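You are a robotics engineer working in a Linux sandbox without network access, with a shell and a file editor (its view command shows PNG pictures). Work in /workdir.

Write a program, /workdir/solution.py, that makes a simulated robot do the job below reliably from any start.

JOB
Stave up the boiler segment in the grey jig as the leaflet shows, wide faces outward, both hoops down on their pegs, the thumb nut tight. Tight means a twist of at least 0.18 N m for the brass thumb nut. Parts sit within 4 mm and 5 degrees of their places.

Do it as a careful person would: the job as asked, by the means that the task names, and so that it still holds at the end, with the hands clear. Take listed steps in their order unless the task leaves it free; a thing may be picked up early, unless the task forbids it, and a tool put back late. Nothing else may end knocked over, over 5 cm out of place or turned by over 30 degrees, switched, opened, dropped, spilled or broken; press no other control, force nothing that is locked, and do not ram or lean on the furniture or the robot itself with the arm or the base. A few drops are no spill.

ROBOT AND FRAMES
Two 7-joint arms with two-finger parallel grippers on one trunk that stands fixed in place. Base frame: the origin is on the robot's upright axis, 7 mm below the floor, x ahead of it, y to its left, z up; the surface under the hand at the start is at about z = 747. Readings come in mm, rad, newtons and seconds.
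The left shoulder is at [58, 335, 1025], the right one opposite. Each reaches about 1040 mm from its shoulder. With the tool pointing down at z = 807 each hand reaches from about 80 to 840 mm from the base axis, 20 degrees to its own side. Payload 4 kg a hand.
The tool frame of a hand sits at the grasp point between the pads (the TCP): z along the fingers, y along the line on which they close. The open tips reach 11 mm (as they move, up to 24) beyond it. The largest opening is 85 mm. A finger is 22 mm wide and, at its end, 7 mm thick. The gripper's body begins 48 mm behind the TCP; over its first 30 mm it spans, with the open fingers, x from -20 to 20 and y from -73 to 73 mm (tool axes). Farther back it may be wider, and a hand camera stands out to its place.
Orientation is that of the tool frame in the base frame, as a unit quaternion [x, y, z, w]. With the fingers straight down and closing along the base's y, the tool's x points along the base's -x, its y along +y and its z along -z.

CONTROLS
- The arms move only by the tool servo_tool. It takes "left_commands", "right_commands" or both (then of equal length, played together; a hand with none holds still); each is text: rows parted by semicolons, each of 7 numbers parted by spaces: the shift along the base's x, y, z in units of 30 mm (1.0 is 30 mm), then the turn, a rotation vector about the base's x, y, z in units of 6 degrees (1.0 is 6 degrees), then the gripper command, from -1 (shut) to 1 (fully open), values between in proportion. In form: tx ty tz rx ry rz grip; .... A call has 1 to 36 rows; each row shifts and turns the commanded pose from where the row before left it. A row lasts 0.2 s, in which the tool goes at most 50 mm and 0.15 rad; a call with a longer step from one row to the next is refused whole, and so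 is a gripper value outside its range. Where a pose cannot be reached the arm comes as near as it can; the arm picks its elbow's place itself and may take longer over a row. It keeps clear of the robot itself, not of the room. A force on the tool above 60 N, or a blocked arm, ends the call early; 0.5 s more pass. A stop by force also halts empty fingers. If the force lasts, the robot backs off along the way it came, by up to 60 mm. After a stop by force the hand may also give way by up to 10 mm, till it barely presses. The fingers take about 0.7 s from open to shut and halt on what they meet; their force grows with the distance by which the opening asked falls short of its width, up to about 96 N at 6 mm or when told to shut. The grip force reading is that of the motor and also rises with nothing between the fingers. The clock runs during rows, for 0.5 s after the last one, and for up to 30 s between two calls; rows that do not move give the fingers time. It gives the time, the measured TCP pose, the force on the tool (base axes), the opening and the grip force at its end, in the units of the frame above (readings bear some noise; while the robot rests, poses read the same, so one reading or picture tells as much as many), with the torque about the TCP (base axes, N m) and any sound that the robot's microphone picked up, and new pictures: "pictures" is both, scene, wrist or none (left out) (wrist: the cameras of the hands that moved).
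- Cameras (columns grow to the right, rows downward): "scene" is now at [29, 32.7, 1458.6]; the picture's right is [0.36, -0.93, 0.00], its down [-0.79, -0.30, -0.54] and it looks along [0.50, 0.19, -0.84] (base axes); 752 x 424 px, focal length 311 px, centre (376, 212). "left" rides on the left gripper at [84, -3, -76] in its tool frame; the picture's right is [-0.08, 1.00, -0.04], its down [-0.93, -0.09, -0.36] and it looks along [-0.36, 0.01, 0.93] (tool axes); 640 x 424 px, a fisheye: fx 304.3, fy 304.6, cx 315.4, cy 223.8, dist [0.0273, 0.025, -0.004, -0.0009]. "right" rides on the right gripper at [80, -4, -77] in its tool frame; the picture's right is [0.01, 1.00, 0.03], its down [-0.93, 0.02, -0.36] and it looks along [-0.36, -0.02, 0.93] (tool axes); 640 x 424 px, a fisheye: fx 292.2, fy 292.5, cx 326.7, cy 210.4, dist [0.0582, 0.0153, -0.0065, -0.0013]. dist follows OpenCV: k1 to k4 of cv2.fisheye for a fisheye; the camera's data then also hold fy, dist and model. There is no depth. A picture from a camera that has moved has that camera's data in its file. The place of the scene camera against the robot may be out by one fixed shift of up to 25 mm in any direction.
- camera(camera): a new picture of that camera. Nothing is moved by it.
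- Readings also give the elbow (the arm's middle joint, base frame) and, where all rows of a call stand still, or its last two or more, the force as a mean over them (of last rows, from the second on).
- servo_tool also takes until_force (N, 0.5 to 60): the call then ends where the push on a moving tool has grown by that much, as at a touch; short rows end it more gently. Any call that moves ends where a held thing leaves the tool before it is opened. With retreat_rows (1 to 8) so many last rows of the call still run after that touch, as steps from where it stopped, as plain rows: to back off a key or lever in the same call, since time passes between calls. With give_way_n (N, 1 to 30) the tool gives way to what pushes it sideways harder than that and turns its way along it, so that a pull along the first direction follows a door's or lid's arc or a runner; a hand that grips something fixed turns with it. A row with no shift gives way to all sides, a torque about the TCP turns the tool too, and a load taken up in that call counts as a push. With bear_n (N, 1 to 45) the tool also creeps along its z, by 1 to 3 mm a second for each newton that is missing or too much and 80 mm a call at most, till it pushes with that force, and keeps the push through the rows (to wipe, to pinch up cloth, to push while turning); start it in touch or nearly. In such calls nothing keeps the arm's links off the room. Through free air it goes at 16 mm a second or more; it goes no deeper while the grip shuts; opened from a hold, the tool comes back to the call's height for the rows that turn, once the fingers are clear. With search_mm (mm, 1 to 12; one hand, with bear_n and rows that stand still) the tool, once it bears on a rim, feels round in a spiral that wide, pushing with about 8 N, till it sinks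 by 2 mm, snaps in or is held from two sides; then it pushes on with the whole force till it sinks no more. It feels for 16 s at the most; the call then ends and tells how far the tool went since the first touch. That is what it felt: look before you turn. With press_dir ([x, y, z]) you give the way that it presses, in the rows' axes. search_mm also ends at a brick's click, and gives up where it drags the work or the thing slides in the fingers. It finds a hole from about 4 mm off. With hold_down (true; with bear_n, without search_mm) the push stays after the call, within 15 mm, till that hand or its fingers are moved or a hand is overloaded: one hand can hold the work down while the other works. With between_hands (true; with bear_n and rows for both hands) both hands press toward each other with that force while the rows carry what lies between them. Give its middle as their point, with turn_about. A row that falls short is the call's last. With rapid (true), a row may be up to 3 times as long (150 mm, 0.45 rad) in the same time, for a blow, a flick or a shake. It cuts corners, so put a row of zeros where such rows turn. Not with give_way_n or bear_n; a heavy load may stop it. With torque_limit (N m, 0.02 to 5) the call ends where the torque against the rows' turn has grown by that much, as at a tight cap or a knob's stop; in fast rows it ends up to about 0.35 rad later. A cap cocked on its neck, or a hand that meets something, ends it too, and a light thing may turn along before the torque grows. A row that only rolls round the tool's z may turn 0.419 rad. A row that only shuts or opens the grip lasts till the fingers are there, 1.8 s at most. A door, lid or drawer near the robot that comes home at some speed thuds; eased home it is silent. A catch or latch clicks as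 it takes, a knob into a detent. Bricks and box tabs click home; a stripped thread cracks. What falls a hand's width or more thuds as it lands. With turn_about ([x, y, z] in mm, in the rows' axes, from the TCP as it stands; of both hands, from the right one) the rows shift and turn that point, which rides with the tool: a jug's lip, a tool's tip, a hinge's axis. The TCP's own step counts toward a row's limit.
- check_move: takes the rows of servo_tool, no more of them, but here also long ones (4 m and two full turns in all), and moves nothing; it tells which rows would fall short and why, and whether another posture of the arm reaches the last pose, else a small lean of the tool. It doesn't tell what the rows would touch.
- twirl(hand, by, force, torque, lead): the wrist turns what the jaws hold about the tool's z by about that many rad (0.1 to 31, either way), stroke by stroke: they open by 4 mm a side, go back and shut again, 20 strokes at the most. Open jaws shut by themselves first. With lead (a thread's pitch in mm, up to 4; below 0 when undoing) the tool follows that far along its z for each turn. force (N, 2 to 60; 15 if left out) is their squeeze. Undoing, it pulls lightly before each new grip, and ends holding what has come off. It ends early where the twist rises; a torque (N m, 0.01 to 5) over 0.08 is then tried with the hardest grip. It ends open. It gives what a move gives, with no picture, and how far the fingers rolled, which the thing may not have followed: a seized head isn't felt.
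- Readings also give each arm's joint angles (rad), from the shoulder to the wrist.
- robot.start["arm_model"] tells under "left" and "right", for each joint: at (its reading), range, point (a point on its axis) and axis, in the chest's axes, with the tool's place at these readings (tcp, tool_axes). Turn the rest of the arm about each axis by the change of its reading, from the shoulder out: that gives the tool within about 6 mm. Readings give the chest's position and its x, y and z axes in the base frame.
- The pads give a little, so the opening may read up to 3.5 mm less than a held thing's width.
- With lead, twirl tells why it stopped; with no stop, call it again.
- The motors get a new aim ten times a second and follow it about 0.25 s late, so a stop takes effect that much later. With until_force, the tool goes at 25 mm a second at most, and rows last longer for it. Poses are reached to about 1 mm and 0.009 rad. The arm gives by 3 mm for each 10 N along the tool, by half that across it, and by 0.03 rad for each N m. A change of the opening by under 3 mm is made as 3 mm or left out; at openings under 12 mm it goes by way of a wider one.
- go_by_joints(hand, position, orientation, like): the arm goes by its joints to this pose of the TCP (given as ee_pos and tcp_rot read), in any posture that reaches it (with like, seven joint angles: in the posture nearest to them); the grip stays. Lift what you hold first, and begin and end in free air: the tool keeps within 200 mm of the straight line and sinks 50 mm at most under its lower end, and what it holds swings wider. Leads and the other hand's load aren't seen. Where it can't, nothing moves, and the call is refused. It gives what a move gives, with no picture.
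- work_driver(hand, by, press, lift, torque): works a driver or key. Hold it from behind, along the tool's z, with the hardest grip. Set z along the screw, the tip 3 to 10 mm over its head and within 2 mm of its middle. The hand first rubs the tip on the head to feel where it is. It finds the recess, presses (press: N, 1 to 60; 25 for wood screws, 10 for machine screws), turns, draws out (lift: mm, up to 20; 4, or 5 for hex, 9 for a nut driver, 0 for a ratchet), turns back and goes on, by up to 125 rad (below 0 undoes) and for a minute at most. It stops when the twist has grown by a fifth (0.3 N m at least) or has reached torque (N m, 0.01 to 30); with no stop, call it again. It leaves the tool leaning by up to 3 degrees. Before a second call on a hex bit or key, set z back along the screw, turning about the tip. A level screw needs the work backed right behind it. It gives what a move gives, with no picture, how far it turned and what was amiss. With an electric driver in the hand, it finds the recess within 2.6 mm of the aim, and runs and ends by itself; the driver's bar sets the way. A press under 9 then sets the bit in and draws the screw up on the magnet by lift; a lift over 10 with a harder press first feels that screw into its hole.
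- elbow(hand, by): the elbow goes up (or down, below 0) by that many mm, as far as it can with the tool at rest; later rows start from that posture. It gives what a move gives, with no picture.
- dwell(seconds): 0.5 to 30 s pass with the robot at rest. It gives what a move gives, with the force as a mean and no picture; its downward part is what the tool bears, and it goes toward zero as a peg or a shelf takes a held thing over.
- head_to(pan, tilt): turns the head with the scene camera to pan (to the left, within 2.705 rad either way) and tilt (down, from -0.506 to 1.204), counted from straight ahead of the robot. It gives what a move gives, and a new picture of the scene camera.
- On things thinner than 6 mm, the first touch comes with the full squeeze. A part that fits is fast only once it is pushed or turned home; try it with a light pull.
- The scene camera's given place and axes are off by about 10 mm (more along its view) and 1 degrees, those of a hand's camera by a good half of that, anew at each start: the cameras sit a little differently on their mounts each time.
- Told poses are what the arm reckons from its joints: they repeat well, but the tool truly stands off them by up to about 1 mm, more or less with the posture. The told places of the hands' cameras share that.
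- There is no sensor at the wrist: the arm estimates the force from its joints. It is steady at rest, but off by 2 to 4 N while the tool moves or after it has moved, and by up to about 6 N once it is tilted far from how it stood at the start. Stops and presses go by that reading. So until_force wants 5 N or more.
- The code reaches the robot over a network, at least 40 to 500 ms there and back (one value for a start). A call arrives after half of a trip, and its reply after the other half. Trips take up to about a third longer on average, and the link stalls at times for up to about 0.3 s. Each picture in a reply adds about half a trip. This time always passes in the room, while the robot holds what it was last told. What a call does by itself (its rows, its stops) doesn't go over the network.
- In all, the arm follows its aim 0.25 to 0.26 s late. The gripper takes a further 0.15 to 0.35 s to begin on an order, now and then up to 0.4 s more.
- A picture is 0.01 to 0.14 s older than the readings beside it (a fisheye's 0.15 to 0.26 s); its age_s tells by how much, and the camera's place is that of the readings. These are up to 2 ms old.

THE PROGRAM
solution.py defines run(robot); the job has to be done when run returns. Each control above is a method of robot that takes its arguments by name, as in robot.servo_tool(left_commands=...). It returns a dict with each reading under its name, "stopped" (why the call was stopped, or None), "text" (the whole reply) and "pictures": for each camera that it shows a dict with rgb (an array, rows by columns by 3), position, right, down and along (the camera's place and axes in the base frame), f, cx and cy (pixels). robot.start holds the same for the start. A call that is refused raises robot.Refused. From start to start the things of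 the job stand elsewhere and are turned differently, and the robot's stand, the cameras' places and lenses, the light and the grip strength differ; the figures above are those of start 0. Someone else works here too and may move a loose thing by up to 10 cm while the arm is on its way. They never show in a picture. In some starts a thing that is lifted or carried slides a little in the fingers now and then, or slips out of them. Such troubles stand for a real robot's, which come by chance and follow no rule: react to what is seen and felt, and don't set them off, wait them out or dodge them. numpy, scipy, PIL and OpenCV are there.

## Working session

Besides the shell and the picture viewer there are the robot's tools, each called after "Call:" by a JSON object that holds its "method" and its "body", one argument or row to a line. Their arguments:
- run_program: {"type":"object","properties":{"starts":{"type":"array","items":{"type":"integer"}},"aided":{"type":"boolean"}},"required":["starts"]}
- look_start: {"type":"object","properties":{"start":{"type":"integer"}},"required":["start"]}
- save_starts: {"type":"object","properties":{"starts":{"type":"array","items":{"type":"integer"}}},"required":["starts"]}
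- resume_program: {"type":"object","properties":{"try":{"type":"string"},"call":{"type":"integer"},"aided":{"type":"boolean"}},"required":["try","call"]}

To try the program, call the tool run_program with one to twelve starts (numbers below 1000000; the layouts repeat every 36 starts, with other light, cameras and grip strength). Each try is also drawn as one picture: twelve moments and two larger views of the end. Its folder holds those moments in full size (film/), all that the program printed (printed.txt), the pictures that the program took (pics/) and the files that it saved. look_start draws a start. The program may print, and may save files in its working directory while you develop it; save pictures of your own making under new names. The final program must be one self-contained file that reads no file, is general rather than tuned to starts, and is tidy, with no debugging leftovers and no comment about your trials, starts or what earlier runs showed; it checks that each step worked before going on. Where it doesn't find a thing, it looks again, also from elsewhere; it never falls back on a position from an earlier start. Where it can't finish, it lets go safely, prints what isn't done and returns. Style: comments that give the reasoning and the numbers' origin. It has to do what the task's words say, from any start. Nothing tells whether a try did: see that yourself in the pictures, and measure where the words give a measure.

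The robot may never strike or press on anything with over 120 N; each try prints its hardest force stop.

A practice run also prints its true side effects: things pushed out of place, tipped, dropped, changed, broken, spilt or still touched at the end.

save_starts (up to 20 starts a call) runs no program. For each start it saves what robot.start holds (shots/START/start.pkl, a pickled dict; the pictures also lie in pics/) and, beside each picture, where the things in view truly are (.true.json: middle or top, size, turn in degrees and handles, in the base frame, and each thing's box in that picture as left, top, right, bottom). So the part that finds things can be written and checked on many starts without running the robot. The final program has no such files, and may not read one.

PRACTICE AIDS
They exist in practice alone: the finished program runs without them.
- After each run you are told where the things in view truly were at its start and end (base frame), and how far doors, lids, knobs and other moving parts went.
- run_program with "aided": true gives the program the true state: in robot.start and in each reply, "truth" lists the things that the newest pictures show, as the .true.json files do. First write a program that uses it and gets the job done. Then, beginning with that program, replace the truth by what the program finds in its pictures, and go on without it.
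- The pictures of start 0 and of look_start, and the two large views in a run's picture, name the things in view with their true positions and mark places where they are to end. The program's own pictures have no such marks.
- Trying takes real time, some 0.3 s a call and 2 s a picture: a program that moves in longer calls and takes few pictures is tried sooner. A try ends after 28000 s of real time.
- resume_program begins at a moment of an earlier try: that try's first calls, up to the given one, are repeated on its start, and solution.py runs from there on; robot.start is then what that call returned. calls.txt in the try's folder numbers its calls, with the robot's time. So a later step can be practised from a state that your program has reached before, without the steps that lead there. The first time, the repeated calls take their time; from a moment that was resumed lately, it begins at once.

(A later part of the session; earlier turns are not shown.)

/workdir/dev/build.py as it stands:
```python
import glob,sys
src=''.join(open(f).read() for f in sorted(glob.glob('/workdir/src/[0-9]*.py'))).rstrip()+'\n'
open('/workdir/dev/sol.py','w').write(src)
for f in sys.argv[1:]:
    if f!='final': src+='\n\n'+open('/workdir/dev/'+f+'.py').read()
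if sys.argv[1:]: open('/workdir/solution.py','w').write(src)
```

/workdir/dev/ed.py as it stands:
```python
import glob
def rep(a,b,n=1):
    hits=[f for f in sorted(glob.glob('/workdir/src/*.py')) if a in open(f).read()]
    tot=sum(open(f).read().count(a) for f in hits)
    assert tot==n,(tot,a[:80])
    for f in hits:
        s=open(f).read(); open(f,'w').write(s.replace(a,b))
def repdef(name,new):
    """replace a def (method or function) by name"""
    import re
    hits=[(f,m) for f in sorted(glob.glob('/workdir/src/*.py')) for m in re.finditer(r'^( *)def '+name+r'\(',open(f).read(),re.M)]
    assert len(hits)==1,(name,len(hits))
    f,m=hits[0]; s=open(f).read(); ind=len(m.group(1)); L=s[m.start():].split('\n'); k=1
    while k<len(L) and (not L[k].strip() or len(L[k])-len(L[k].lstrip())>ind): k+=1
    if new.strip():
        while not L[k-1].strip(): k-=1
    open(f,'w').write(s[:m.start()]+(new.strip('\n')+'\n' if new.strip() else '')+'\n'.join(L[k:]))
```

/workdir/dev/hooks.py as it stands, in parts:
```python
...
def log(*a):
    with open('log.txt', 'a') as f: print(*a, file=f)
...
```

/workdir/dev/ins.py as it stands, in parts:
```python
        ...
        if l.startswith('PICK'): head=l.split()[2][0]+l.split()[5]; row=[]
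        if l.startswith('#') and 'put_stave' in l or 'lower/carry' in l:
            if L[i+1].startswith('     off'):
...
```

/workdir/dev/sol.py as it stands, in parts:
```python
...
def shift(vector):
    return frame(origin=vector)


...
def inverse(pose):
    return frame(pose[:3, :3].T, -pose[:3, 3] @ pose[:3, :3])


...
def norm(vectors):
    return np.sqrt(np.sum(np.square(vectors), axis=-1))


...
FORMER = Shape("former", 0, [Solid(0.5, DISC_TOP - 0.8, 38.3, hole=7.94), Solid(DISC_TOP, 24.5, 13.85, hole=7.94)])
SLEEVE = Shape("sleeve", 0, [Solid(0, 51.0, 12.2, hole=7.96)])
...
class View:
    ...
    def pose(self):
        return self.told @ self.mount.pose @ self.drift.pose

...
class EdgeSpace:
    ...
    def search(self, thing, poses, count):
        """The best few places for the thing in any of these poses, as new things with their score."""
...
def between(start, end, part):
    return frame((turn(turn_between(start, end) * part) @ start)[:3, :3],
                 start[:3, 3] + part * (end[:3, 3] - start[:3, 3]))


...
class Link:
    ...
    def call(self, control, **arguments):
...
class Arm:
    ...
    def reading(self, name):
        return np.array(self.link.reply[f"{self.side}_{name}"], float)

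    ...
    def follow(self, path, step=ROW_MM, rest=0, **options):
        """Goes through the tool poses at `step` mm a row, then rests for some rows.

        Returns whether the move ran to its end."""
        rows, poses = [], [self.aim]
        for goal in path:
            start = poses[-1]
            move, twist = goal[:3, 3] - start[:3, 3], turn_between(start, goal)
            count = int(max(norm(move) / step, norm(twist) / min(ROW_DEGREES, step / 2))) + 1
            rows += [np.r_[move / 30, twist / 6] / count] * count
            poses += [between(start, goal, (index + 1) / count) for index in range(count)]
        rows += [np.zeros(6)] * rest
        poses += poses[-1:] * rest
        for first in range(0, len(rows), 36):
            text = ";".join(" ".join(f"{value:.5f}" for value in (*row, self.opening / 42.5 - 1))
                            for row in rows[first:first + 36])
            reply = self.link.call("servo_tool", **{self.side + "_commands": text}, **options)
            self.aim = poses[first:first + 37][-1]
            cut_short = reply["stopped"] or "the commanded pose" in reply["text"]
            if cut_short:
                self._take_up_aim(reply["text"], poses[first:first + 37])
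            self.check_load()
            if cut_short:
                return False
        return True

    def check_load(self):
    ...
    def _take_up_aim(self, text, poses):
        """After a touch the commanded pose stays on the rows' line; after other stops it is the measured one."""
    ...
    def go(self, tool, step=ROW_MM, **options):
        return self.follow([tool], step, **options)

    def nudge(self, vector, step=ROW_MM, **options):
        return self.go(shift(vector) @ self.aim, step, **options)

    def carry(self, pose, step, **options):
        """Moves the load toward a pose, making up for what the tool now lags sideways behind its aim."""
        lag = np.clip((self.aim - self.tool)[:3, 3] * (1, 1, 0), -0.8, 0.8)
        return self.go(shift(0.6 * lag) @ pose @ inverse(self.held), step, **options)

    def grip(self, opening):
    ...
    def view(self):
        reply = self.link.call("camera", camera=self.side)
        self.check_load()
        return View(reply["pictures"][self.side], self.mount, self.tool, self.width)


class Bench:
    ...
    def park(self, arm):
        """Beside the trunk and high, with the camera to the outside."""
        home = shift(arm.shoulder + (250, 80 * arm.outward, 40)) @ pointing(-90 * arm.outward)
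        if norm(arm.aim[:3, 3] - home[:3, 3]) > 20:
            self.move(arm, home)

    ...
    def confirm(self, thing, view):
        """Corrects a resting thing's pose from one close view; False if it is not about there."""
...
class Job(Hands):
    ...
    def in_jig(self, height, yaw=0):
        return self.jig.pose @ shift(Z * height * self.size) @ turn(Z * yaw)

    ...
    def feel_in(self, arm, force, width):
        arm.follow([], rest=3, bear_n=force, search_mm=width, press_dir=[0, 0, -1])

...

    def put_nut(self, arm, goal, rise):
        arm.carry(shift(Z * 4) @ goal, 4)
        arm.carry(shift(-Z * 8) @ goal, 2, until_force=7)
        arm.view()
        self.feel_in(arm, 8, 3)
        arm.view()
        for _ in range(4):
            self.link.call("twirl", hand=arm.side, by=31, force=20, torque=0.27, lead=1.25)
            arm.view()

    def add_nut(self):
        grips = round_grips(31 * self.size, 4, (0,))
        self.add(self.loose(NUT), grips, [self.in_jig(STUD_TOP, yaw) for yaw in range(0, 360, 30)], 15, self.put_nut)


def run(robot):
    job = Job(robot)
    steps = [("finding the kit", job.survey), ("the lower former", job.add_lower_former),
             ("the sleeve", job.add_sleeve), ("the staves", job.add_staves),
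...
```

```bash
cd /workdir/dev; cat > /tmp/e.py <<'E'
from ed import *
rep('''                self._take_up_aim(reply["text"], poses[first:first + 37])
''','''                self._take_up_aim(reply["text"], poses[first:first + 37])
            elif norm(self.reading("contact_force")) < 5:
                # The commanded pose creeps by tenths of a mm a call, and a free tool sticks within 0.8 mm of it.
                lag = norm((self.aim - self.tool)[:3, 3])
                self.aim = between(self.tool, self.aim, min(0.5, 0.8 / (lag + 1e-6)))
''')
repdef('carry','''
    def carry(self, pose, step, **options):
        """Moves the load toward a pose."""
        return self.go(pose @ inverse(self.held), step, **options)
''')
repdef('put_nut','''
    def put_nut(self, arm, goal, rise):
        nut = arm.load
        arm.carry(shift(Z * 4) @ goal, 4)
        arm.carry(shift(-Z * 8) @ goal, 2, until_force=7)
        self.feel_in(arm, 8, 3)
        arm.load = None
        for _ in range(7):
            reply = self.link.call("twirl", hand=arm.side, by=31, force=20, torque=0.27, lead=1.25)
            if reply["stopped"]:
                break
        arm.aim, arm.opening = arm.tool, arm.width
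        nut.pose = self.in_jig(2 * FORMER.height + SLEEVE.height)
        self.things.append(nut)
        arm.nudge(45 * Z, 12, rest=1)
        self.confirm(nut, arm.view())
        self.park(arm)
''')
E
PYTHONPATH=. python3 /tmp/e.py; python3 build.py hooks
cat > sm.py <<'E'
"""compact per-pick summary: sm.py 013 [start]"""
import sys,re,glob
for f in sorted(glob.glob(f'/workdir/runs/{sys.argv[1]}_start{sys.argv[2] if sys.argv[2:] else "*"}/log.txt')):
    print('==',f.split('/')[-2]); L=open(f).read().split('\n'); row=''; n=''
    def fl(v): return ','.join('%g'%x for x in v)
    for i,l in enumerate(L):
        w=l.split()
        if not w: continue
        if l[0]=='#':
            n=w[0]
            if 'lower/carry' in l and L[i+1].startswith('     off'):
                o=eval(L[i+1][8:]); row+=' low(%g,%g,%.1f)'%(o[0],o[1],o[2]-3)
            elif 'feel_in' in l: row+=' FEEL'+(re.search(r'touch: (\[.*?\])',l) or [0,''])[1]
            elif w[3]=='twirl': row+=' tw%s'%re.search(r'rolled: (\S+)',l)[1][:4]+'!'*('stopped' in l)
            elif 'stopped' in l or 'sound' in l or 'reach' in l: row+=' STOP(%s %s %s)'%(n,w[4],l[l.rindex(']')+1:][:70].strip())
        elif w[0]=='PICK':
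            if row: print(row)
            row=n+' '+w[1][:5]+' '+re.search(r'(left|right)',l)[1][0]+re.search(r'tilt (\d+)',l)[1]
        elif w[0]=='confirm':
            m=re.search(r'(\S+) (\[.*\])',l); v=eval(m[2]); row+=' c'+m[1]+('(%s)'%fl(v) if max(map(abs,v))>1.5 else '')
        elif w[0]=='inhand':
            m=re.search(r'(\S+) (\S+) (\[.*\])',l); v=eval(m[3]); row+=' h%s/%s'%(m[1],m[2])+('(%s)'%fl(v) if max(map(abs,v))>1.2 else '')
        elif w[0]=='off': pass
        else:
            if row: print(row); row=''
            print(l[:110 if w[0]=='SURVEY' else 200])
    if row: print(row)
E
python3 sm.py 011 21 | head -8
```

```text
== 011_start21
SURVEY size 0.992 [434.7   -2.78 755.67] [('jig', 0.9, 0.0, 0.0), ('rack', 0.77, -178.0, -10.0), ('rack', 0.73
#32 forme l30 c0.76 h0.88/0.58 low(0.2,-0.2,0.6) c0.9
#46 sleev l0 c0.87 h0.81/0.69(-0.8,0.3,-1.7,0.4,0.6,0) low(-0.3,0.1,0.0) c0.82
#60 stave l24 c0.87 h0.81/0.93 low(0,0.7,1.1) c1.0
#78 stave l24 c0.87 h0.8/0.87 low(-0.4,0.7,1.6) c0.99
#96 stave l24 c0.76 h0.84/0.91 low(-1.2,0.7,0.8) c0.91
#114 stave l16 c0.9 h0.88/0.86(-0.9,0.5,-1.9,-0,0.2,-0) low(-0.3,0.4,0.1) c0.99
```

Call:
{"method": "run_program", "body": {
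  "starts": [1,2,4,5,7,20]
}}

```text
start 1: the program ran to its end; ended at 836 s after 336 calls; force stops 0; side effects: none; picture: runs/013_start1/film.png
truly, at the start (base frame, mm): bossed former middle [615.0, 297.0, 760.0], turned 9.0 degrees; bossed former middle [383.0, 17.0, 760.0], turned -125.0 degrees; long spacer sleeve middle [500.0, 190.0, 773.0], turned 23.0 degrees; bevelled stave middle [691.0, 234.0, 795.0], turned -130.0 degrees; bevelled stave middle [669.0, 208.0, 795.0], turned -130.0 degrees; bevelled stave middle [647.0, 182.0, 795.0], turned -130.0 degrees; bevelled stave middle [723.0, 207.0, 795.0], turned -130.0 degrees; bevelled stave middle [701.0, 181.0, 795.0], turned -130.0 degrees; bevelled stave middle [679.0, 155.0, 795.0], turned -130.0 degrees; bevelled stave middle [461.0, -38.0, 795.0], turned -130.0 degrees; bevelled stave middle [439.0, -64.0, 795.0], turned -130.0 degrees; bevelled stave middle [417.0, -90.0, 795.0], turned -130.0 degrees; bevelled stave middle [493.0, -65.0, 795.0], turned -130.0 degrees; bevelled stave middle [471.0, -91.0, 795.0], turned -130.0 degrees; bevelled stave middle [449.0, -117.0, 795.0], turned -130.0 degrees; clamping hoop middle [750.0, 110.0, 754.0], turned 76.0 degrees
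truly, at the end (base frame, mm): bossed former middle [578.0, 52.0, 849.0], turned -98.0 degrees; bevelled stave middle [585.0, 92.0, 805.0], turned 170.0 degrees; bevelled stave middle [547.0, 79.0, 805.0], turned -130.0 degrees; bevelled stave middle [565.0, 91.0, 805.0], turned -161.0 degrees; bevelled stave middle [605.0, 83.0, 805.0], turned 140.0 degrees; bevelled stave middle [617.0, 66.0, 805.0], turned 110.0 degrees; bevelled stave middle [618.0, 45.0, 805.0], turned 80.0 degrees; bevelled stave middle [609.0, 26.0, 805.0], turned 50.0 degrees; bevelled stave middle [539.0, 38.0, 805.0], turned -70.0 degrees; bevelled stave middle [551.0, 21.0, 805.0], turned -41.0 degrees; bevelled stave middle [537.0, 60.0, 805.0], turned -101.0 degrees; bevelled stave middle [592.0, 13.0, 805.0], turned 20.0 degrees; bevelled stave middle [570.0, 11.0, 805.0], turned -10.0 degrees; clamping hoop middle [578.0, 52.0, 824.0], turned 50.0 degrees; clamping hoop middle [578.0, 52.0, 800.0], turned -40.0 degrees; brass thumb nut middle [578.0, 52.0, 870.0], turned -114.0 degrees

start 2: the program ran to its end; ended at 781 s after 344 calls; force stops 0; side effects: none; picture: runs/013_start2/film.png
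truly, at the start (base frame, mm): bossed former middle [674.0, 245.0, 745.0], turned 102.0 degrees; bossed former middle [336.0, -66.0, 745.0], turned 107.0 degrees; long spacer sleeve middle [650.0, -114.0, 759.0], turned -124.0 degrees; bevelled stave middle [757.0, 176.0, 781.0], turned -142.0 degrees; bevelled stave middle [729.0, 154.0, 781.0], turned -142.0 degrees; bevelled stave middle [701.0, 132.0, 781.0], turned -142.0 degrees; bevelled stave middle [784.0, 142.0, 781.0], turned -142.0 degrees; bevelled stave middle [756.0, 120.0, 781.0], turned -142.0 degrees; bevelled stave middle [728.0, 98.0, 781.0], turned -142.0 degrees; bevelled stave middle [477.0, -44.0, 781.0], turned -142.0 degrees; bevelled stave middle [449.0, -66.0, 781.0], turned -142.0 degrees; bevelled stave middle [422.0, -88.0, 781.0], turned -142.0 degrees; bevelled stave middle [504.0, -78.0, 781.0], turned -142.0 degrees; bevelled stave middle [476.0, -100.0, 781.0], turned -142.0 degrees; bevelled stave middle [448.0, -122.0, 781.0], turned -142.0 degrees; clamping hoop middle [799.0, 22.0, 739.0], turned 130.0 degrees
truly, at the end (base frame, mm): bossed former middle [609.0, 20.0, 837.0], turned 140.0 degrees; bevelled stave middle [652.0, 25.0, 791.0], turned 98.0 degrees; bevelled stave middle [643.0, 45.0, 791.0], turned 127.0 degrees; bevelled stave middle [626.0, 58.0, 791.0], turned 157.0 degrees; bevelled stave middle [649.0, 3.0, 791.0], turned 68.0 degrees; bevelled stave middle [604.0, 61.0, 791.0], turned -173.0 degrees; bevelled stave middle [584.0, 53.0, 791.0], turned -143.0 degrees; bevelled stave middle [636.0, -14.0, 791.0], turned 38.0 degrees; bevelled stave middle [616.0, -23.0, 791.0], turned 9.0 degrees; bevelled stave middle [576.0, -8.0, 792.0], turned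 -54.0 degrees; bevelled stave middle [570.0, 36.0, 791.0], turned -113.0 degrees; bevelled stave middle [594.0, -21.0, 792.0], turned -20.0 degrees; bevelled stave middle [567.0, 14.0, 791.0], turned -83.0 degrees; clamping hoop middle [609.0, 19.0, 811.0], turned -143.0 degrees; clamping hoop middle [609.0, 19.0, 796.0], turned 128.0 degrees; brass thumb nut middle [609.0, 19.0, 859.0], turned -111.0 degrees

start 4: the program ran to its end; ended at 279 s after 166 calls; force stops 0; side effects: none; picture: runs/013_start4/film.png
truly, at the start (base frame, mm): bossed former middle [627.0, 58.0, 743.0], turned -31.0 degrees; bossed former middle [346.0, -152.0, 743.0], turned -116.0 degrees; long spacer sleeve middle [372.0, -69.0, 756.0], turned -65.0 degrees; bevelled stave middle [712.0, 9.0, 779.0], turned -140.0 degrees; bevelled stave middle [685.0, -13.0, 779.0], turned -140.0 degrees; bevelled stave middle [658.0, -35.0, 779.0], turned -140.0 degrees; bevelled stave middle [739.0, -23.0, 779.0], turned -140.0 degrees; bevelled stave middle [712.0, -46.0, 779.0], turned -140.0 degrees; bevelled stave middle [685.0, -68.0, 779.0], turned -140.0 degrees; bevelled stave middle [438.0, -218.0, 779.0], turned -140.0 degrees; bevelled stave middle [411.0, -240.0, 779.0], turned -140.0 degrees; bevelled stave middle [384.0, -263.0, 779.0], turned -140.0 degrees; bevelled stave middle [465.0, -251.0, 779.0], turned -140.0 degrees; bevelled stave middle [438.0, -273.0, 779.0], turned -140.0 degrees; bevelled stave middle [411.0, -295.0, 779.0], turned -140.0 degrees; clamping hoop middle [789.0, -161.0, 737.0], turned -132.0 degrees
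truly, at the end (base frame, mm): bossed former middle [568.0, -150.0, 756.0], turned -31.0 degrees; bossed former middle [346.0, -152.0, 743.0], turned -116.0 degrees; long spacer sleeve middle [568.0, -151.0, 795.0], turned -65.0 degrees; bevelled stave middle [712.0, 9.0, 779.0], turned -140.0 degrees; bevelled stave middle [561.0, -109.0, 788.0], turned -170.0 degrees; bevelled stave middle [582.0, -111.0, 788.0], turned 160.0 degrees; bevelled stave middle [697.0, -30.0, 748.0], turned 110.0 degrees; bevelled stave middle [711.0, -45.0, 779.0], turned -141.0 degrees; bevelled stave middle [685.0, -68.0, 779.0], turned -140.0 degrees; bevelled stave middle [438.0, -218.0, 779.0], turned -140.0 degrees; bevelled stave middle [609.0, -143.0, 788.0], turned 100.0 degrees; bevelled stave middle [608.0, -165.0, 788.0], turned 70.0 degrees; bevelled stave middle [600.0, -123.0, 788.0], turned 130.0 degrees; bevelled stave middle [438.0, -273.0, 779.0], turned -140.0 degrees; bevelled stave middle [411.0, -295.0, 779.0], turned -140.0 degrees; clamping hoop middle [789.0, -161.0, 737.0], turned -132.0 degrees
n.py", line 1224, in bring
    self.search_for(thing, loss.place)
    ~~~~~~~~~~~~~~~^^^^^^^^^^^^^^^^^^^
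  File "solution.py", line 1393, in wrapped
    r = f(*a, **k)
  File "solution.py", line 1012, in search_for
    raise Failed(f"a {thing.shape.name} is lost")
<run_path>.Failed: a stave is lost

start 5: the program ran to its end; ended at 880 s after 363 calls; force stops 1, the hardest at 75 N; side effects: none; picture: runs/013_start5/film.png
truly, at the start (base frame, mm): bossed former middle [541.0, 229.0, 746.0], turned 99.0 degrees; bossed former middle [443.0, 144.0, 746.0], turned -6.0 degrees; long spacer sleeve middle [667.0, 295.0, 760.0], turned 12.0 degrees; bevelled stave middle [722.0, 225.0, 783.0], turned -139.0 degrees; bevelled stave middle [695.0, 202.0, 783.0], turned -139.0 degrees; bevelled stave middle [668.0, 178.0, 783.0], turned -139.0 degrees; bevelled stave middle [751.0, 192.0, 783.0], turned -139.0 degrees; bevelled stave middle [724.0, 169.0, 783.0], turned -139.0 degrees; bevelled stave middle [697.0, 145.0, 783.0], turned -139.0 degrees; bevelled stave middle [455.0, -9.0, 783.0], turned -139.0 degrees; bevelled stave middle [428.0, -33.0, 783.0], turned -139.0 degrees; bevelled stave middle [401.0, -57.0, 783.0], turned -139.0 degrees; bevelled stave middle [483.0, -42.0, 783.0], turned -139.0 degrees; bevelled stave middle [457.0, -66.0, 783.0], turned -139.0 degrees; bevelled stave middle [430.0, -90.0, 783.0], turned -139.0 degrees; clamping hoop middle [775.0, 56.0, 740.0], turned -137.0 degrees
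truly, at the end (base frame, mm): bossed former middle [582.0, 60.0, 840.0], turned 10.0 degrees; bevelled stave middle [625.0, 68.0, 793.0], turned 100.0 degrees; bevelled stave middle [615.0, 88.0, 793.0], turned 130.0 degrees; bevelled stave middle [549.0, 100.0, 793.0], turned -138.0 degrees; bevelled stave middle [596.0, 101.0, 793.0], turned 161.0 degrees; bevelled stave middle [574.0, 103.0, 793.0], turned -169.0 degrees; bevelled stave middle [622.0, 45.0, 794.0], turned 71.0 degrees; bevelled stave middle [610.0, 27.0, 795.0], turned 40.0 degrees; bevelled stave middle [590.0, 18.0, 796.0], turned 10.0 degrees; bevelled stave middle [549.0, 33.0, 793.0], turned -49.0 degrees; bevelled stave middle [542.0, 75.0, 793.0], turned -109.0 degrees; bevelled stave middle [568.0, 20.0, 793.0], turned -20.0 degrees; bevelled stave middle [540.0, 53.0, 794.0], turned -79.0 degrees; clamping hoop middle [576.0, 54.0, 843.0], turned -142.0 degrees; clamping hoop middle [582.0, 60.0, 829.0], turned -49.0 degrees; brass thumb nut middle [583.0, 60.0, 862.0], turned -117.0 degrees

start 7: the program ran to its end; ended at 767 s after 382 calls; force stops 0; side effects: none; picture: runs/013_start7/film.png
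truly, at the start (base frame, mm): bossed former middle [575.0, 235.0, 755.0], turned 130.0 degrees; bossed former middle [370.0, -36.0, 755.0], turned 113.0 degrees; long spacer sleeve middle [701.0, -103.0, 769.0], turned -112.0 degrees; bevelled stave middle [736.0, 218.0, 792.0], turned -128.0 degrees; bevelled stave middle [714.0, 191.0, 792.0], turned -128.0 degrees; bevelled stave middle [693.0, 163.0, 792.0], turned -128.0 degrees; bevelled stave middle [770.0, 192.0, 792.0], turned -128.0 degrees; bevelled stave middle [748.0, 164.0, 792.0], turned -128.0 degrees; bevelled stave middle [726.0, 136.0, 792.0], turned -128.0 degrees; bevelled stave middle [515.0, -61.0, 792.0], turned -128.0 degrees; bevelled stave middle [493.0, -88.0, 792.0], turned -128.0 degrees; bevelled stave middle [471.0, -116.0, 792.0], turned -128.0 degrees; bevelled stave middle [549.0, -87.0, 792.0], turned -128.0 degrees; bevelled stave middle [527.0, -115.0, 792.0], turned -128.0 degrees; bevelled stave middle [505.0, -143.0, 792.0], turned -128.0 degrees; clamping hoop middle [834.0, 132.0, 750.0], turned -108.0 degrees
truly, at the end (base frame, mm): bossed former middle [628.0, 31.0, 847.0], turned 132.0 degrees; bevelled stave middle [615.0, 71.0, 801.0], turned -162.0 degrees; bevelled stave middle [637.0, 73.0, 801.0], turned 168.0 degrees; bevelled stave middle [657.0, 63.0, 801.0], turned 138.0 degrees; bevelled stave middle [670.0, 23.0, 802.0], turned 78.0 degrees; bevelled stave middle [669.0, 45.0, 801.0], turned 108.0 degrees; bevelled stave middle [596.0, 59.0, 801.0], turned -131.0 degrees; bevelled stave middle [587.0, 39.0, 801.0], turned -101.0 degrees; bevelled stave middle [589.0, 16.0, 801.0], turned -70.0 degrees; bevelled stave middle [602.0, -2.0, 801.0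], turned -39.0 degrees; clamping hoop middle [629.0, 31.0, 820.0], turned -132.0 degrees; clamping hoop middle [628.0, 31.0, 793.0], turned -39.0 degrees; brass thumb nut middle [501.0, 215.0, 752.0], turned -61.0 degrees; filler wax stick middle [706.0, 347.0, 768.0], turned -163.0 degrees; filler wax stick middle [716.0, 390.0, 768.0], turned -145.0 degrees; pine tray middle [936.0, 309.0, 754.0], turned -128.0 degrees
", line 1224, in bring
    self.search_for(thing, loss.place)
    ~~~~~~~~~~~~~~~^^^^^^^^^^^^^^^^^^^
  File "solution.py", line 1393, in wrapped
    r = f(*a, **k)
  File "solution.py", line 1012, in search_for
    raise Failed(f"a {thing.shape.name} is lost")
<run_path>.Failed: a thumb nut is lost

start 20: the program ran to its end; ended at 90 s after 59 calls; force stops 0; side effects: none; picture: runs/013_start20/film.png
truly, at the start (base frame, mm): bossed former middle [647.0, 371.0, 752.0], turned -114.0 degrees; bossed former middle [414.0, 163.0, 752.0], turned 26.0 degrees; long spacer sleeve middle [776.0, 314.0, 766.0], turned 60.0 degrees; bevelled stave middle [718.0, 316.0, 788.0], turned -133.0 degrees; bevelled stave middle [694.0, 290.0, 788.0], turned -133.0 degrees; bevelled stave middle [671.0, 265.0, 788.0], turned -133.0 degrees; bevelled stave middle [749.0, 287.0, 788.0], turned -133.0 degrees; bevelled stave middle [725.0, 261.0, 788.0], turned -133.0 degrees; bevelled stave middle [701.0, 236.0, 788.0], turned -133.0 degrees; bevelled stave middle [474.0, 57.0, 788.0], turned -133.0 degrees; bevelled stave middle [450.0, 32.0, 788.0], turned -133.0 degrees; bevelled stave middle [426.0, 6.0, 788.0], turned -133.0 degrees; bevelled stave middle [505.0, 28.0, 788.0], turned -133.0 degrees; bevelled stave middle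 [481.0, 3.0, 788.0], turned -133.0 degrees; bevelled stave middle [457.0, -23.0, 788.0], turned -133.0 degrees; clamping hoop middle [776.0, 205.0, 747.0], turned -129.0 degrees
truly, at the end (base frame, mm): bossed former middle [595.0, 140.0, 766.0], turned -144.0 degrees; bossed former middle [414.0, 163.0, 752.0], turned 26.0 degrees; long spacer sleeve middle [776.0, 314.0, 766.0], turned 60.0 degrees; bevelled stave middle [718.0, 316.0, 788.0], turned -133.0 degrees; bevelled stave middle [694.0, 290.0, 788.0], turned -133.0 degrees; bevelled stave middle [671.0, 265.0, 788.0], turned -133.0 degrees; bevelled stave middle [749.0, 287.0, 788.0], turned -133.0 degrees; bevelled stave middle [725.0, 261.0, 788.0], turned -133.0 degrees; bevelled stave middle [701.0, 236.0, 788.0], turned -133.0 degrees; bevelled stave middle [474.0, 57.0, 788.0], turned -133.0 degrees; bevelled stave middle [450.0, 32.0, 788.0], turned -133.0 degrees; bevelled stave middle [426.0, 6.0, 788.0], turned -133.0 degrees; bevelled stave middle [505.0, 28.0, 788.0], turned -133.0 degrees; bevelled stave middle [481.0, 3.0, 788.0], turned -133.0 degrees; bevelled stave middle [457.0, -23.0, 788.0], turned -133.0 degrees; clamping hoop middle [776.0, 205.0, 747.0], turned -129.0 degrees
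.py", line 1224, in bring
    self.search_for(thing, loss.place)
    ~~~~~~~~~~~~~~~^^^^^^^^^^^^^^^^^^^
  File "solution.py", line 1393, in wrapped
    r = f(*a, **k)
  File "solution.py", line 1012, in search_for
    raise Failed(f"a {thing.shape.name} is lost")
<run_path>.Failed: a sleeve is lost
```

```bash
cd /workdir/dev; python3 sm.py 013 | cut -c1-230
```

```text
== 013_start1
SURVEY size 1.002 [577.59  52.54 760.14] [('jig', 0.86, 0.0, 0.0), ('rack', 0.74, -178.0, -10.0), ('rack', 0.7
#32 forme l30 c0.82 h0.88/0.62 low(-0.7,0.6,0.1) c0.79
#46 sleev l0 c0.84 h0.84/0.76 low(-0.4,0.4,0.0) c0.82
#60 stave l16 c0.92 h0.9/0.89 low(-0.1,0.5,-0.3) c0.91
#78 stave l8 c0.73 h0.83/0.71 low(-0.7,0.6,0.1) c0.88
#96 stave l8 c0.77 h0.79/0.83 low(-0.7,0.1,0.2) c0.92
#114 stave l8 c0.78(0.2,-0.7,0,-0.3,0,-1.7) h0.83/0.83 low(0.6,0.4,-0.1) c0.88
#132 stave l8 c0.63 h0.81/0.72 low(-0.2,0.1,0.2) c0.94
#150 stave l24 c0.79(0.7,1,0.2,0.6,0.1,2) h0.85/0.86 low(-0.3,-0.4,0.4) c0.94
#168 stave l24 c0.81 h0.84/0.86 low(0,-0.4,0.5) c0.77
#186 stave l24 c1.0 h0.75/0.75 low(0.1,-0.2,0.1) c1.0
#204 stave l16 c0.79 h0.74/0.96 low(0.6,0.6,0.1) c0.83
#222 stave l16 c0.84 h0.76/0.89 low(-0,0.7,0.4) c0.74
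#240 stave l24 c1.0 h0.75/0.67 low(0.4,0.4,0.2) c1.0
#258 stave l0 c0.74 h0.78/0.75 low(0.3,0.4,-0.2) c0.72
#276 forme l0 c0.72 h0.8/0.68 low(0.1,-0.3,0.5) c0.74
#290 hoop r10 c0.8 h0.85/0.72 low(-0.4,0,1.4) c0.72
#305 hoop r20 c0.76 h0.63/0.71 low(-0.4,-0.1,1.5) c0.71
#319 thumb r0 c0.78 h0.84/0.7 FEEL[-0.2, -0.2, -0.2] tw14.8 tw12.9 tw5.62! c0.7
cpu 19.231528536
== 013_start2
SURVEY size 1.036 [608.16  19.04 745.89] [('jig', 0.88, 0.0, 0.0), ('rack', 0.78, 177.0, -10.0), ('rack', 0.69
#32 forme l30 c0.69 h0.79/0.65 low(-0.5,0.4,0.4) c0.65
#46 sleev l15 c0.59 h0.79/0.84(-1,-0.4,-1.6,-0.2,-0,-0) low(-0.4,0.5,-0.2) c0.91
#60 stave l24 c1.0 h0.85/0.7 low(0.2,0.6,0.2) c1.0
#78 stave l8 c0.84 h0.84/0.87 low(-0.5,0.2,-0.1) c0.9
#96 stave l8 c0.72 h0.79/0.9 low(-0.8,0.1,0.3) c0.85
#114 stave l16 c0.95 h0.82/0.96 low(0.2,-0,0.1) c0.94
#132 stave l32 c0.67 h0.81/0.75 low(0.3,0.3,0.5) c0.93
#150 stave l24 c0.81 h0.86/0.89 low(0.3,0.4,0.1) c0.95
#168 stave l24 c0.91 h0.83/0.83 low(0,0.3,0.8) c0.96
#186 stave l24 c1.0 h0.75/0.58 low(0.3,0.2,0.7) c1.0
#204 stave l16 c0.92 h0.71/1.0(-0.6,1.5,-0.1,0.1,0.4,-0) low(0.2,0.3,-0.3) c0.94
#222 stave l24 c1.0 h0.71/0.56 low(0.3,0.1,1.0) c1.0
#240 stave l24 c1.0 h0.77/0.67 low(0.3,0.8,0.6) c1.0
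#258 stave l12 c0.91 h0.68/0.94 low(0.6,0.9,1.0) c0.85
#276 forme l0 c0.67(2,-0.2,-0.2,0,0,0) h0.71/0.71 low(0.6,0.5,0.4) c0.71
#290 hoop l10 c0.66(-2.5,-0.8,-0.4,0,0,0.1) h0.73/0.66(0.3,0.6,1.3,0,-0.8,0) low(0.8,0.1,55.4) FEEL[-2.3, 2.3, -28.3] low(1.1,-0.4,36.4) FEEL[-1.0, 1.0, -10.3] low(1.2,0,27.9) FEEL[-2.0, 1.9, -15.7] c0.54
#309 hoop l20 c0.84 h0.71/0.64(1.5,0.5,0.3,-0.1,-0.5,0) low(0.6,-0.8,9.4) FEEL[-2.1, -0.3, -7.9] low(0.4,-1,3.6) FEEL[-1.6, 1.9, -1.4] low(-0.4,-0.5,-0.3) c0.8(4.1,-0.1,0,-0,-0,0.1)
#327 thumb l0 c0.73 h0.66/0.71 FEEL[0.0, 0.1, -0.1] tw16.4 tw12.3 tw3.82! c0.71
cpu 19.396695858
== 013_start20
 STOP(#5 survey/travel left hand out of reach, approached as far as the arm can: row 2 (row) STOP(#7 survey/travel left hand out of reach, approached as far as the arm can: row 1 (row) STOP(#9 survey/travel left hand out of reach,
SURVEY size 1.018 [594.5  139.63 752.69] [('jig', 0.85, 0.0, 0.0), ('rack', 0.74, 178.0, -10.0), ('rack', 0.71
#35 forme l30 c0.79 h0.83/0.71 low(0.1,-0.3,0.5) c0.86
#49 sleev l15 STOP(#50 pick/travel left hand out of reach, approached as far as the arm can: row 4 (row) c0.41
LOST sleeve [-251.   12.   26.]
 STOP(#52 look_at/travel left hand out of reach, approached as far as the arm can: row 2 (row) STOP(#54 look_at/travel left hand out of reach, approached as far as the arm can: row 1 (row) STOP(#56 look_at/travel left hand out of 
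Traceback (most recent call last):
  File "solution.py", line 1215, in bring
    self.pick(thing, plan)
    ~~~~~~~~~^^^^^^^^^^^^^
  File "solution.py", line 1393, in wrapped
    r = f(*a, **k)
  File "solution.py", line 1162, in pick
    raise Lost(thing.middle)
<run_path>.Lost
During handling of the above exception, another exception occurred:
Traceback (most recent call last):
  File "solution.py", line 1383, in run
    try: _run0(robot)
         ~~~~~^^^^^^^
  File "solution.py", line 1358, in run
    step()
    ~~~~^^
  File "solution.py", line 1288, in add_sleeve
    self.add_to_post(SLEEVE, FORMER.height, SLEEVE.height * self.size - 18, (0, 15, 30, 40))
    ~~~~~~~~~~~~~~~~^^^^^^^^^^^^^^^^^^^^^^^^^^^^^^^^^^^^^^^^^^^^^^^^^^^^^^^^^^^^^^^^^^^^^^^^
  File "solution.py", line 1280, in add_to_post
    self.add(self.loose(shape), grips, goals, (STUD_TOP - height) * self.size + 12,
    ~~~~~~~~^^^^^^^^^^^^^^^^^^^^^^^^^^^^^^^^^^^^^^^^^^^^^^^^^^^^^^^^^^^^^^^^^^^^^^^
  File "solution.py", line 1254, in add
    self.bring(thing, grips, goals, rise, put)
    ~~~~~~~~~~^^^^^^^^^^^^^^^^^^^^^^^^^^^^^^^^
  File "solution.py", line 1224, in bring
    self.search_for(thing, loss.place)
    ~~~~~~~~~~~~~~~^^^^^^^^^^^^^^^^^^^
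  File "solution.py", line 1393, in wrapped
    r = f(*a, **k)
  File "solution.py", line 1012, in search_for
    raise Failed(f"a {thing.shape.name} is lost")
<run_path>.Failed: a sleeve is lost
cpu 9.070444264
== 013_start4
SURVEY size 1.021 [ 567.36 -150.29  742.76] [('jig', 0.85, 0.0, 0.0), ('rack', 0.74, -178.0, -10.0), ('rack', 
#32 forme l30 c0.73 h0.79/0.72 low(-0.1,0,0.1) c0.76
#46 sleev l15 c0.76 h0.83/0.86 low(0,0.4,-0.6) c0.71
#60 stave r8 c0.98 h0.75/0.86 low(-0.2,0.1,0.9) c0.92
#79 stave r8 c0.93 h0.74/0.87 low(0.3,-0.2,1.2) c0.93(0.1,1.6,-0,-0,-0,-0.6)
#97 stave r16 c0.97 h0.77/0.76(0.9,-0.5,1.5,-0,-0.1,-0) low(0.2,-0.3,1.2) c0.85
#115 stave r24 c0.85 h0.84/0.92 low(-0.4,0.2,0.3) c0.83
#133 stave r24 c0.85 h0.79/0.75 low(0.1,0.4,0.3) c0.87
#151 stave r16 c0.85 STOP(#158 set_down/travel stopped in row 4 (right hand): the held thing left the tool; the comm)
LOST stave [-206.    3.  159.]
 c0.22
Traceback (most recent call last):
  File "solution.py", line 1222, in bring
    self.set_down(plan)
    ~~~~~~~~~~~~~^^^^^^
  File "solution.py", line 1200, in set_down
    self.travel(arm, shift(20 * Z) @ plan.goal @ inverse(arm.held))
    ~~~~~~~~~~~^^^^^^^^^^^^^^^^^^^^^^^^^^^^^^^^^^^^^^^^^^^^^^^^^^^^
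  File "solution.py", line 802, in travel
    self.move(arm, tool, opening)
    ~~~~~~~~~^^^^^^^^^^^^^^^^^^^^
  File "solution.py", line 807, in move
    if not arm.follow(self.route(arm, arm.aim, tool), rest=1):
           ~~~~~~~~~~^^^^^^^^^^^^^^^^^^^^^^^^^^^^^^^^^^^^^^^^
  File "solution.py", line 662, in follow
    self.check_load()
    ~~~~~~~~~~~~~~~^^
  File "solution.py", line 670, in check_load
    raise Lost(place)
<run_path>.Lost
During handling of the above exception, another exception occurred:
Traceback (most recent call last):
  File "solution.py", line 1383, in run
    try: _run0(robot)
         ~~~~~^^^^^^^
  File "solution.py", line 1358, in run
    step()
    ~~~~^^
  File "solution.py", line 1321, in add_staves
    self.add([stave], face_grips(self.size, way == SEATS[-1]), [self.seat(way)], rise, self.put_stave)
    ~~~~~~~~^^^^^^^^^^^^^^^^^^^^^^^^^^^^^^^^^^^^^^^^^^^^^^^^^^^^^^^^^^^^^^^^^^^^^^^^^^^^^^^^^^^^^^^^^^
  File "solution.py", line 1254, in add
    self.bring(thing, grips, goals, rise, put)
    ~~~~~~~~~~^^^^^^^^^^^^^^^^^^^^^^^^^^^^^^^^
  File "solution.py", line 1224, in bring
    self.search_for(thing, loss.place)
    ~~~~~~~~~~~~~~~^^^^^^^^^^^^^^^^^^^
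  File "solution.py", line 1393, in wrapped
    r = f(*a, **k)
  File "solution.py", line 1012, in search_for
    raise Failed(f"a {thing.shape.name} is lost")
<run_path>.Failed: a stave is lost
cpu 15.861214084
== 013_start5
SURVEY size 1.056 [582.75  60.17 746.73] [('jig', 0.9, 0.0, 0.0), ('rack', 0.77, -178.0, -10.0), ('rack', 0.76
#32 forme l30 c0.77 h0.82/0.7 low(-0.3,0.3,0.2) c0.85
#46 sleev l0 c0.89 h0.86/0.86 low(-0.1,-0.1,-0.2) c0.81
#60 stave l8 c0.78 h0.85/0.83 low(-1.1,0.4,0.5) c0.96
#78 stave l16 c0.82 h0.83/0.96 low(-0.9,0.7,0.1) c0.91
#96 stave l0 c0.95 h0.85/0.81 low(-0.1,-0.1,1.7) c0.87
#114 stave l8 c0.83 h0.81/0.91 low(-0.2,-0,0.3) c0.91
#132 stave l8 c0.88 h0.85/0.96 low(0.1,-0.1,1.6) c0.93
#150 stave l24 c0.93 h0.86/0.85 low(-0.3,0.1,0.6) c0.93
#168 stave l24 c0.97 h0.83/0.9 low(-0,0.1,0.6) c0.76
#186 stave l24 c0.93 h0.74/0.96 low(0.8,0.2,0.5) c1.0
#204 stave l16 c0.87 h0.75/0.99 low(0.1,0.3,0.9) c0.91
#222 stave l24 c0.87 h0.73/0.91 low(0.7,0.3,0.2) c0.84
#240 stave l24 c0.87 h0.74/0.84 low(-0.1,0.6,0.6) c1.0
#258 stave l0 c0.87 h0.78/0.91 low(-0.4,0.6,0.3) c0.87
#276 forme l0 c0.71 h0.74/0.73 low(0.3,0.3,0.2) c0.77
#290 hoop l10 c0.74 h0.79/0.73 low(1.4,0.3,55.1) FEEL[-2.1, 1.6, -17.3] low(1.4,-0.2,44.0) FEEL[-1.2, 1.2, -4.0] low(0.7,1.3,41.0) FEEL[-1.2, -2.8, -5.0] c0.57
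#309 hoop r20 c0.67 STOP(#317 bring/travel stops so far: 1, the hardest at 75 N stopped in row 5 (right hand): t)
LOST hoop [-135.  124.  157.]
FOUND 0.67 [-104.8  135.2    7.4] axes z [0. 0. 1.]
#326 hoop r0 c0.62 h0.31/0.65 low(1,-1.1,35.8) FEEL[-5.4, -6.7, -11.3] low(-4.5,-2.1,28.7) FEEL[-2.5, -1.8, -6.7] low(-6.9,-0.8,19.9) FEEL[-8.0, 1.2, -9.1] c0.35
#346 thumb r0 c0.67 h0.81/0.72 STOP(#356 put_nut/carry stops so far: 1, the hardest at 75 N stopped in row 7 (right hand): t) FEEL[-0.2, 0.2, -0.9] tw14.3 tw12.7 tw8.29! c0.65
cpu 20.997172385000002
== 013_start7
SURVEY size 1.038 [628.9   30.97 754.69] [('jig', 0.85, -0.0, 0.0), ('rack', 0.76, -178.0, -10.0), ('rack', 0.
#32 forme l30 c0.53 h0.81/0.53 low(-0.6,0.1,0.5) c0.73
#46 sleev r15 c0.73 h0.82/0.76 low(-0.1,-0.4,73.0) FEEL[-0.2, -0.3, -73.5] low(0.1,-0.2,-0.1) c0.76
#64 stave l8 c0.51 h0.81/0.78 low(-0.7,0.7,0.2) c0.77
#83 stave l8 c0.47(-0.2,-0.2,-0,1.9,-0,0.1) h0.78/0.58 low(-0.7,0.6,0.5) c0.79
#101 stave l8 c0.51 h0.76/0.57 low(-0,0.5,0.2) c0.71
#119 stave l16 c0.44 h0.77/0.51 low(-0.1,0.3,0.7) c0.82
#137 stave l32 c0.74 h0.78/0.84 low(0,0.3,0.3) c0.9
#155 stave l24 c0.59 h0.83/0.72 low(0.3,0.3,0.1) c0.63
#173 stave l24 c0.59 h0.76/0.73 low(0.1,0.2,-0.1) c0.78(0,0.1,0,-1.4,-0,-2.1)
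#191 stave l24 c0.58 h0.65/0.72 low(0.3,0.3,0.5) c0.87
#209 stave l16 c0.73 h0.67/0.73 low(-0.1,0.4,0.5) c0.81
#227 stave l24 c0.77 h0.59/0.65 low(0.3,0.6,0.6) c0.78
#245 stave l24 c0.69 h0.83/0.8 low(0.1,0.6,-0.2) c0.73
#263 stave l12 c0.35
LOST stave [-143.   11.   49.]
 c0.92 c0.91
FOUND 0.91 [-142.8   11.4   49.2] axes z [ 0. -0.  1.]
#273 stave l12 c0.8 h0.7/0.79 low(0.2,0.3,9.3) c0.52
#291 forme l0 c0.56 h0.72/0.7 low(0,0,0.4) c0.72
#305 hoop r10 c0.73 h0.82/0.36 low(0.4,0.5,49.0) FEEL[-2.4, 2.1, -41.1] low(0.8,-1,5.7) FEEL[-4.1, -4.9, -0.6] low(2.5,0.1,2.4) c0.58
#324 hoop l30 c0.81 h0.0/0.32(-0.9,-0.1,1.6,0.1,0.1,0) STOP(#335 set_down/carry stopped in row 7 (left hand): touch)
#337 hoop r0 c0.31
LOST hoop [150. 126.  13.]
FOUND 0.31 [151.3 126.8   7. ] axes z [0. 0. 1.]
#348 hoop r0 c0.56 h0.5/0.6 low(0.6,-0.1,14.6) FEEL[-0.8, -1.4, -8.0] low(1.4,0.2,3.0) FEEL[-5.4, 1.2, -0.4] low(-1.6,-0.2,1.6) c0.66
#366 thumb l0 c0.76 STOP(#374 bring/travel stopped in row 5 (left hand): the held thing left the tool; the comma)
LOST thumb nut [-208. -152.  156.]
Traceback (most recent call last):
  File "solution.py", line 1216, in bring
    self.travel(plan.arm, shift(rise * Z) @ plan.goal @ plan.grip.pose)
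    ~~~~~~~~~~~^^^^^^^^^^^^^^^^^^^^^^^^^^^^^^^^^^^^^^^^^^^^^^^^^^^^^^^^
  File "solution.py", line 802, in travel
    self.move(arm, tool, opening)
    ~~~~~~~~~^^^^^^^^^^^^^^^^^^^^
  File "solution.py", line 807, in move
    if not arm.follow(self.route(arm, arm.aim, tool), rest=1):
           ~~~~~~~~~~^^^^^^^^^^^^^^^^^^^^^^^^^^^^^^^^^^^^^^^^
  File "solution.py", line 662, in follow
    self.check_load()
    ~~~~~~~~~~~~~~~^^
  File "solution.py", line 670, in check_load
    raise Lost(place)
<run_path>.Lost
During handling of the above exception, another exception occurred:
Traceback (most recent call last):
  File "solution.py", line 1383, in run
    try: _run0(robot)
         ~~~~~^^^^^^^
  File "solution.py", line 1358, in run
    step()
    ~~~~^^
  File "solution.py", line 1347, in add_nut
    self.add(self.loose(NUT), grips, [self.in_jig(STUD_TOP, yaw) for yaw in range(0, 360, 30)], 15, self.put_nut)
    ~~~~~~~~^^^^^^^^^^^^^^^^^^^^^^^^^^^^^^^^^^^^^^^^^^^^^^^^^^^^^^^^^^^^^^^^^^^^^^^^^^^^^^^^^^^^^^^^^^^^^^^^^^^^^
  File "solution.py", line 1254, in add
    self.bring(thing, grips, goals, rise, put)
    ~~~~~~~~~~^^^^^^^^^^^^^^^^^^^^^^^^^^^^^^^^
  File "solution.py", line 1224, in bring
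    self.search_for(thing, loss.place)
    ~~~~~~~~~~~~~~~^^^^^^^^^^^^^^^^^^^
  File "solution.py", line 1393, in wrapped
    r = f(*a, **k)
  File "solution.py", line 1012, in search_for
    raise Failed(f"a {thing.shape.name} is lost")
<run_path>.Failed: a thumb nut is lost
cpu 21.993157829999998
```

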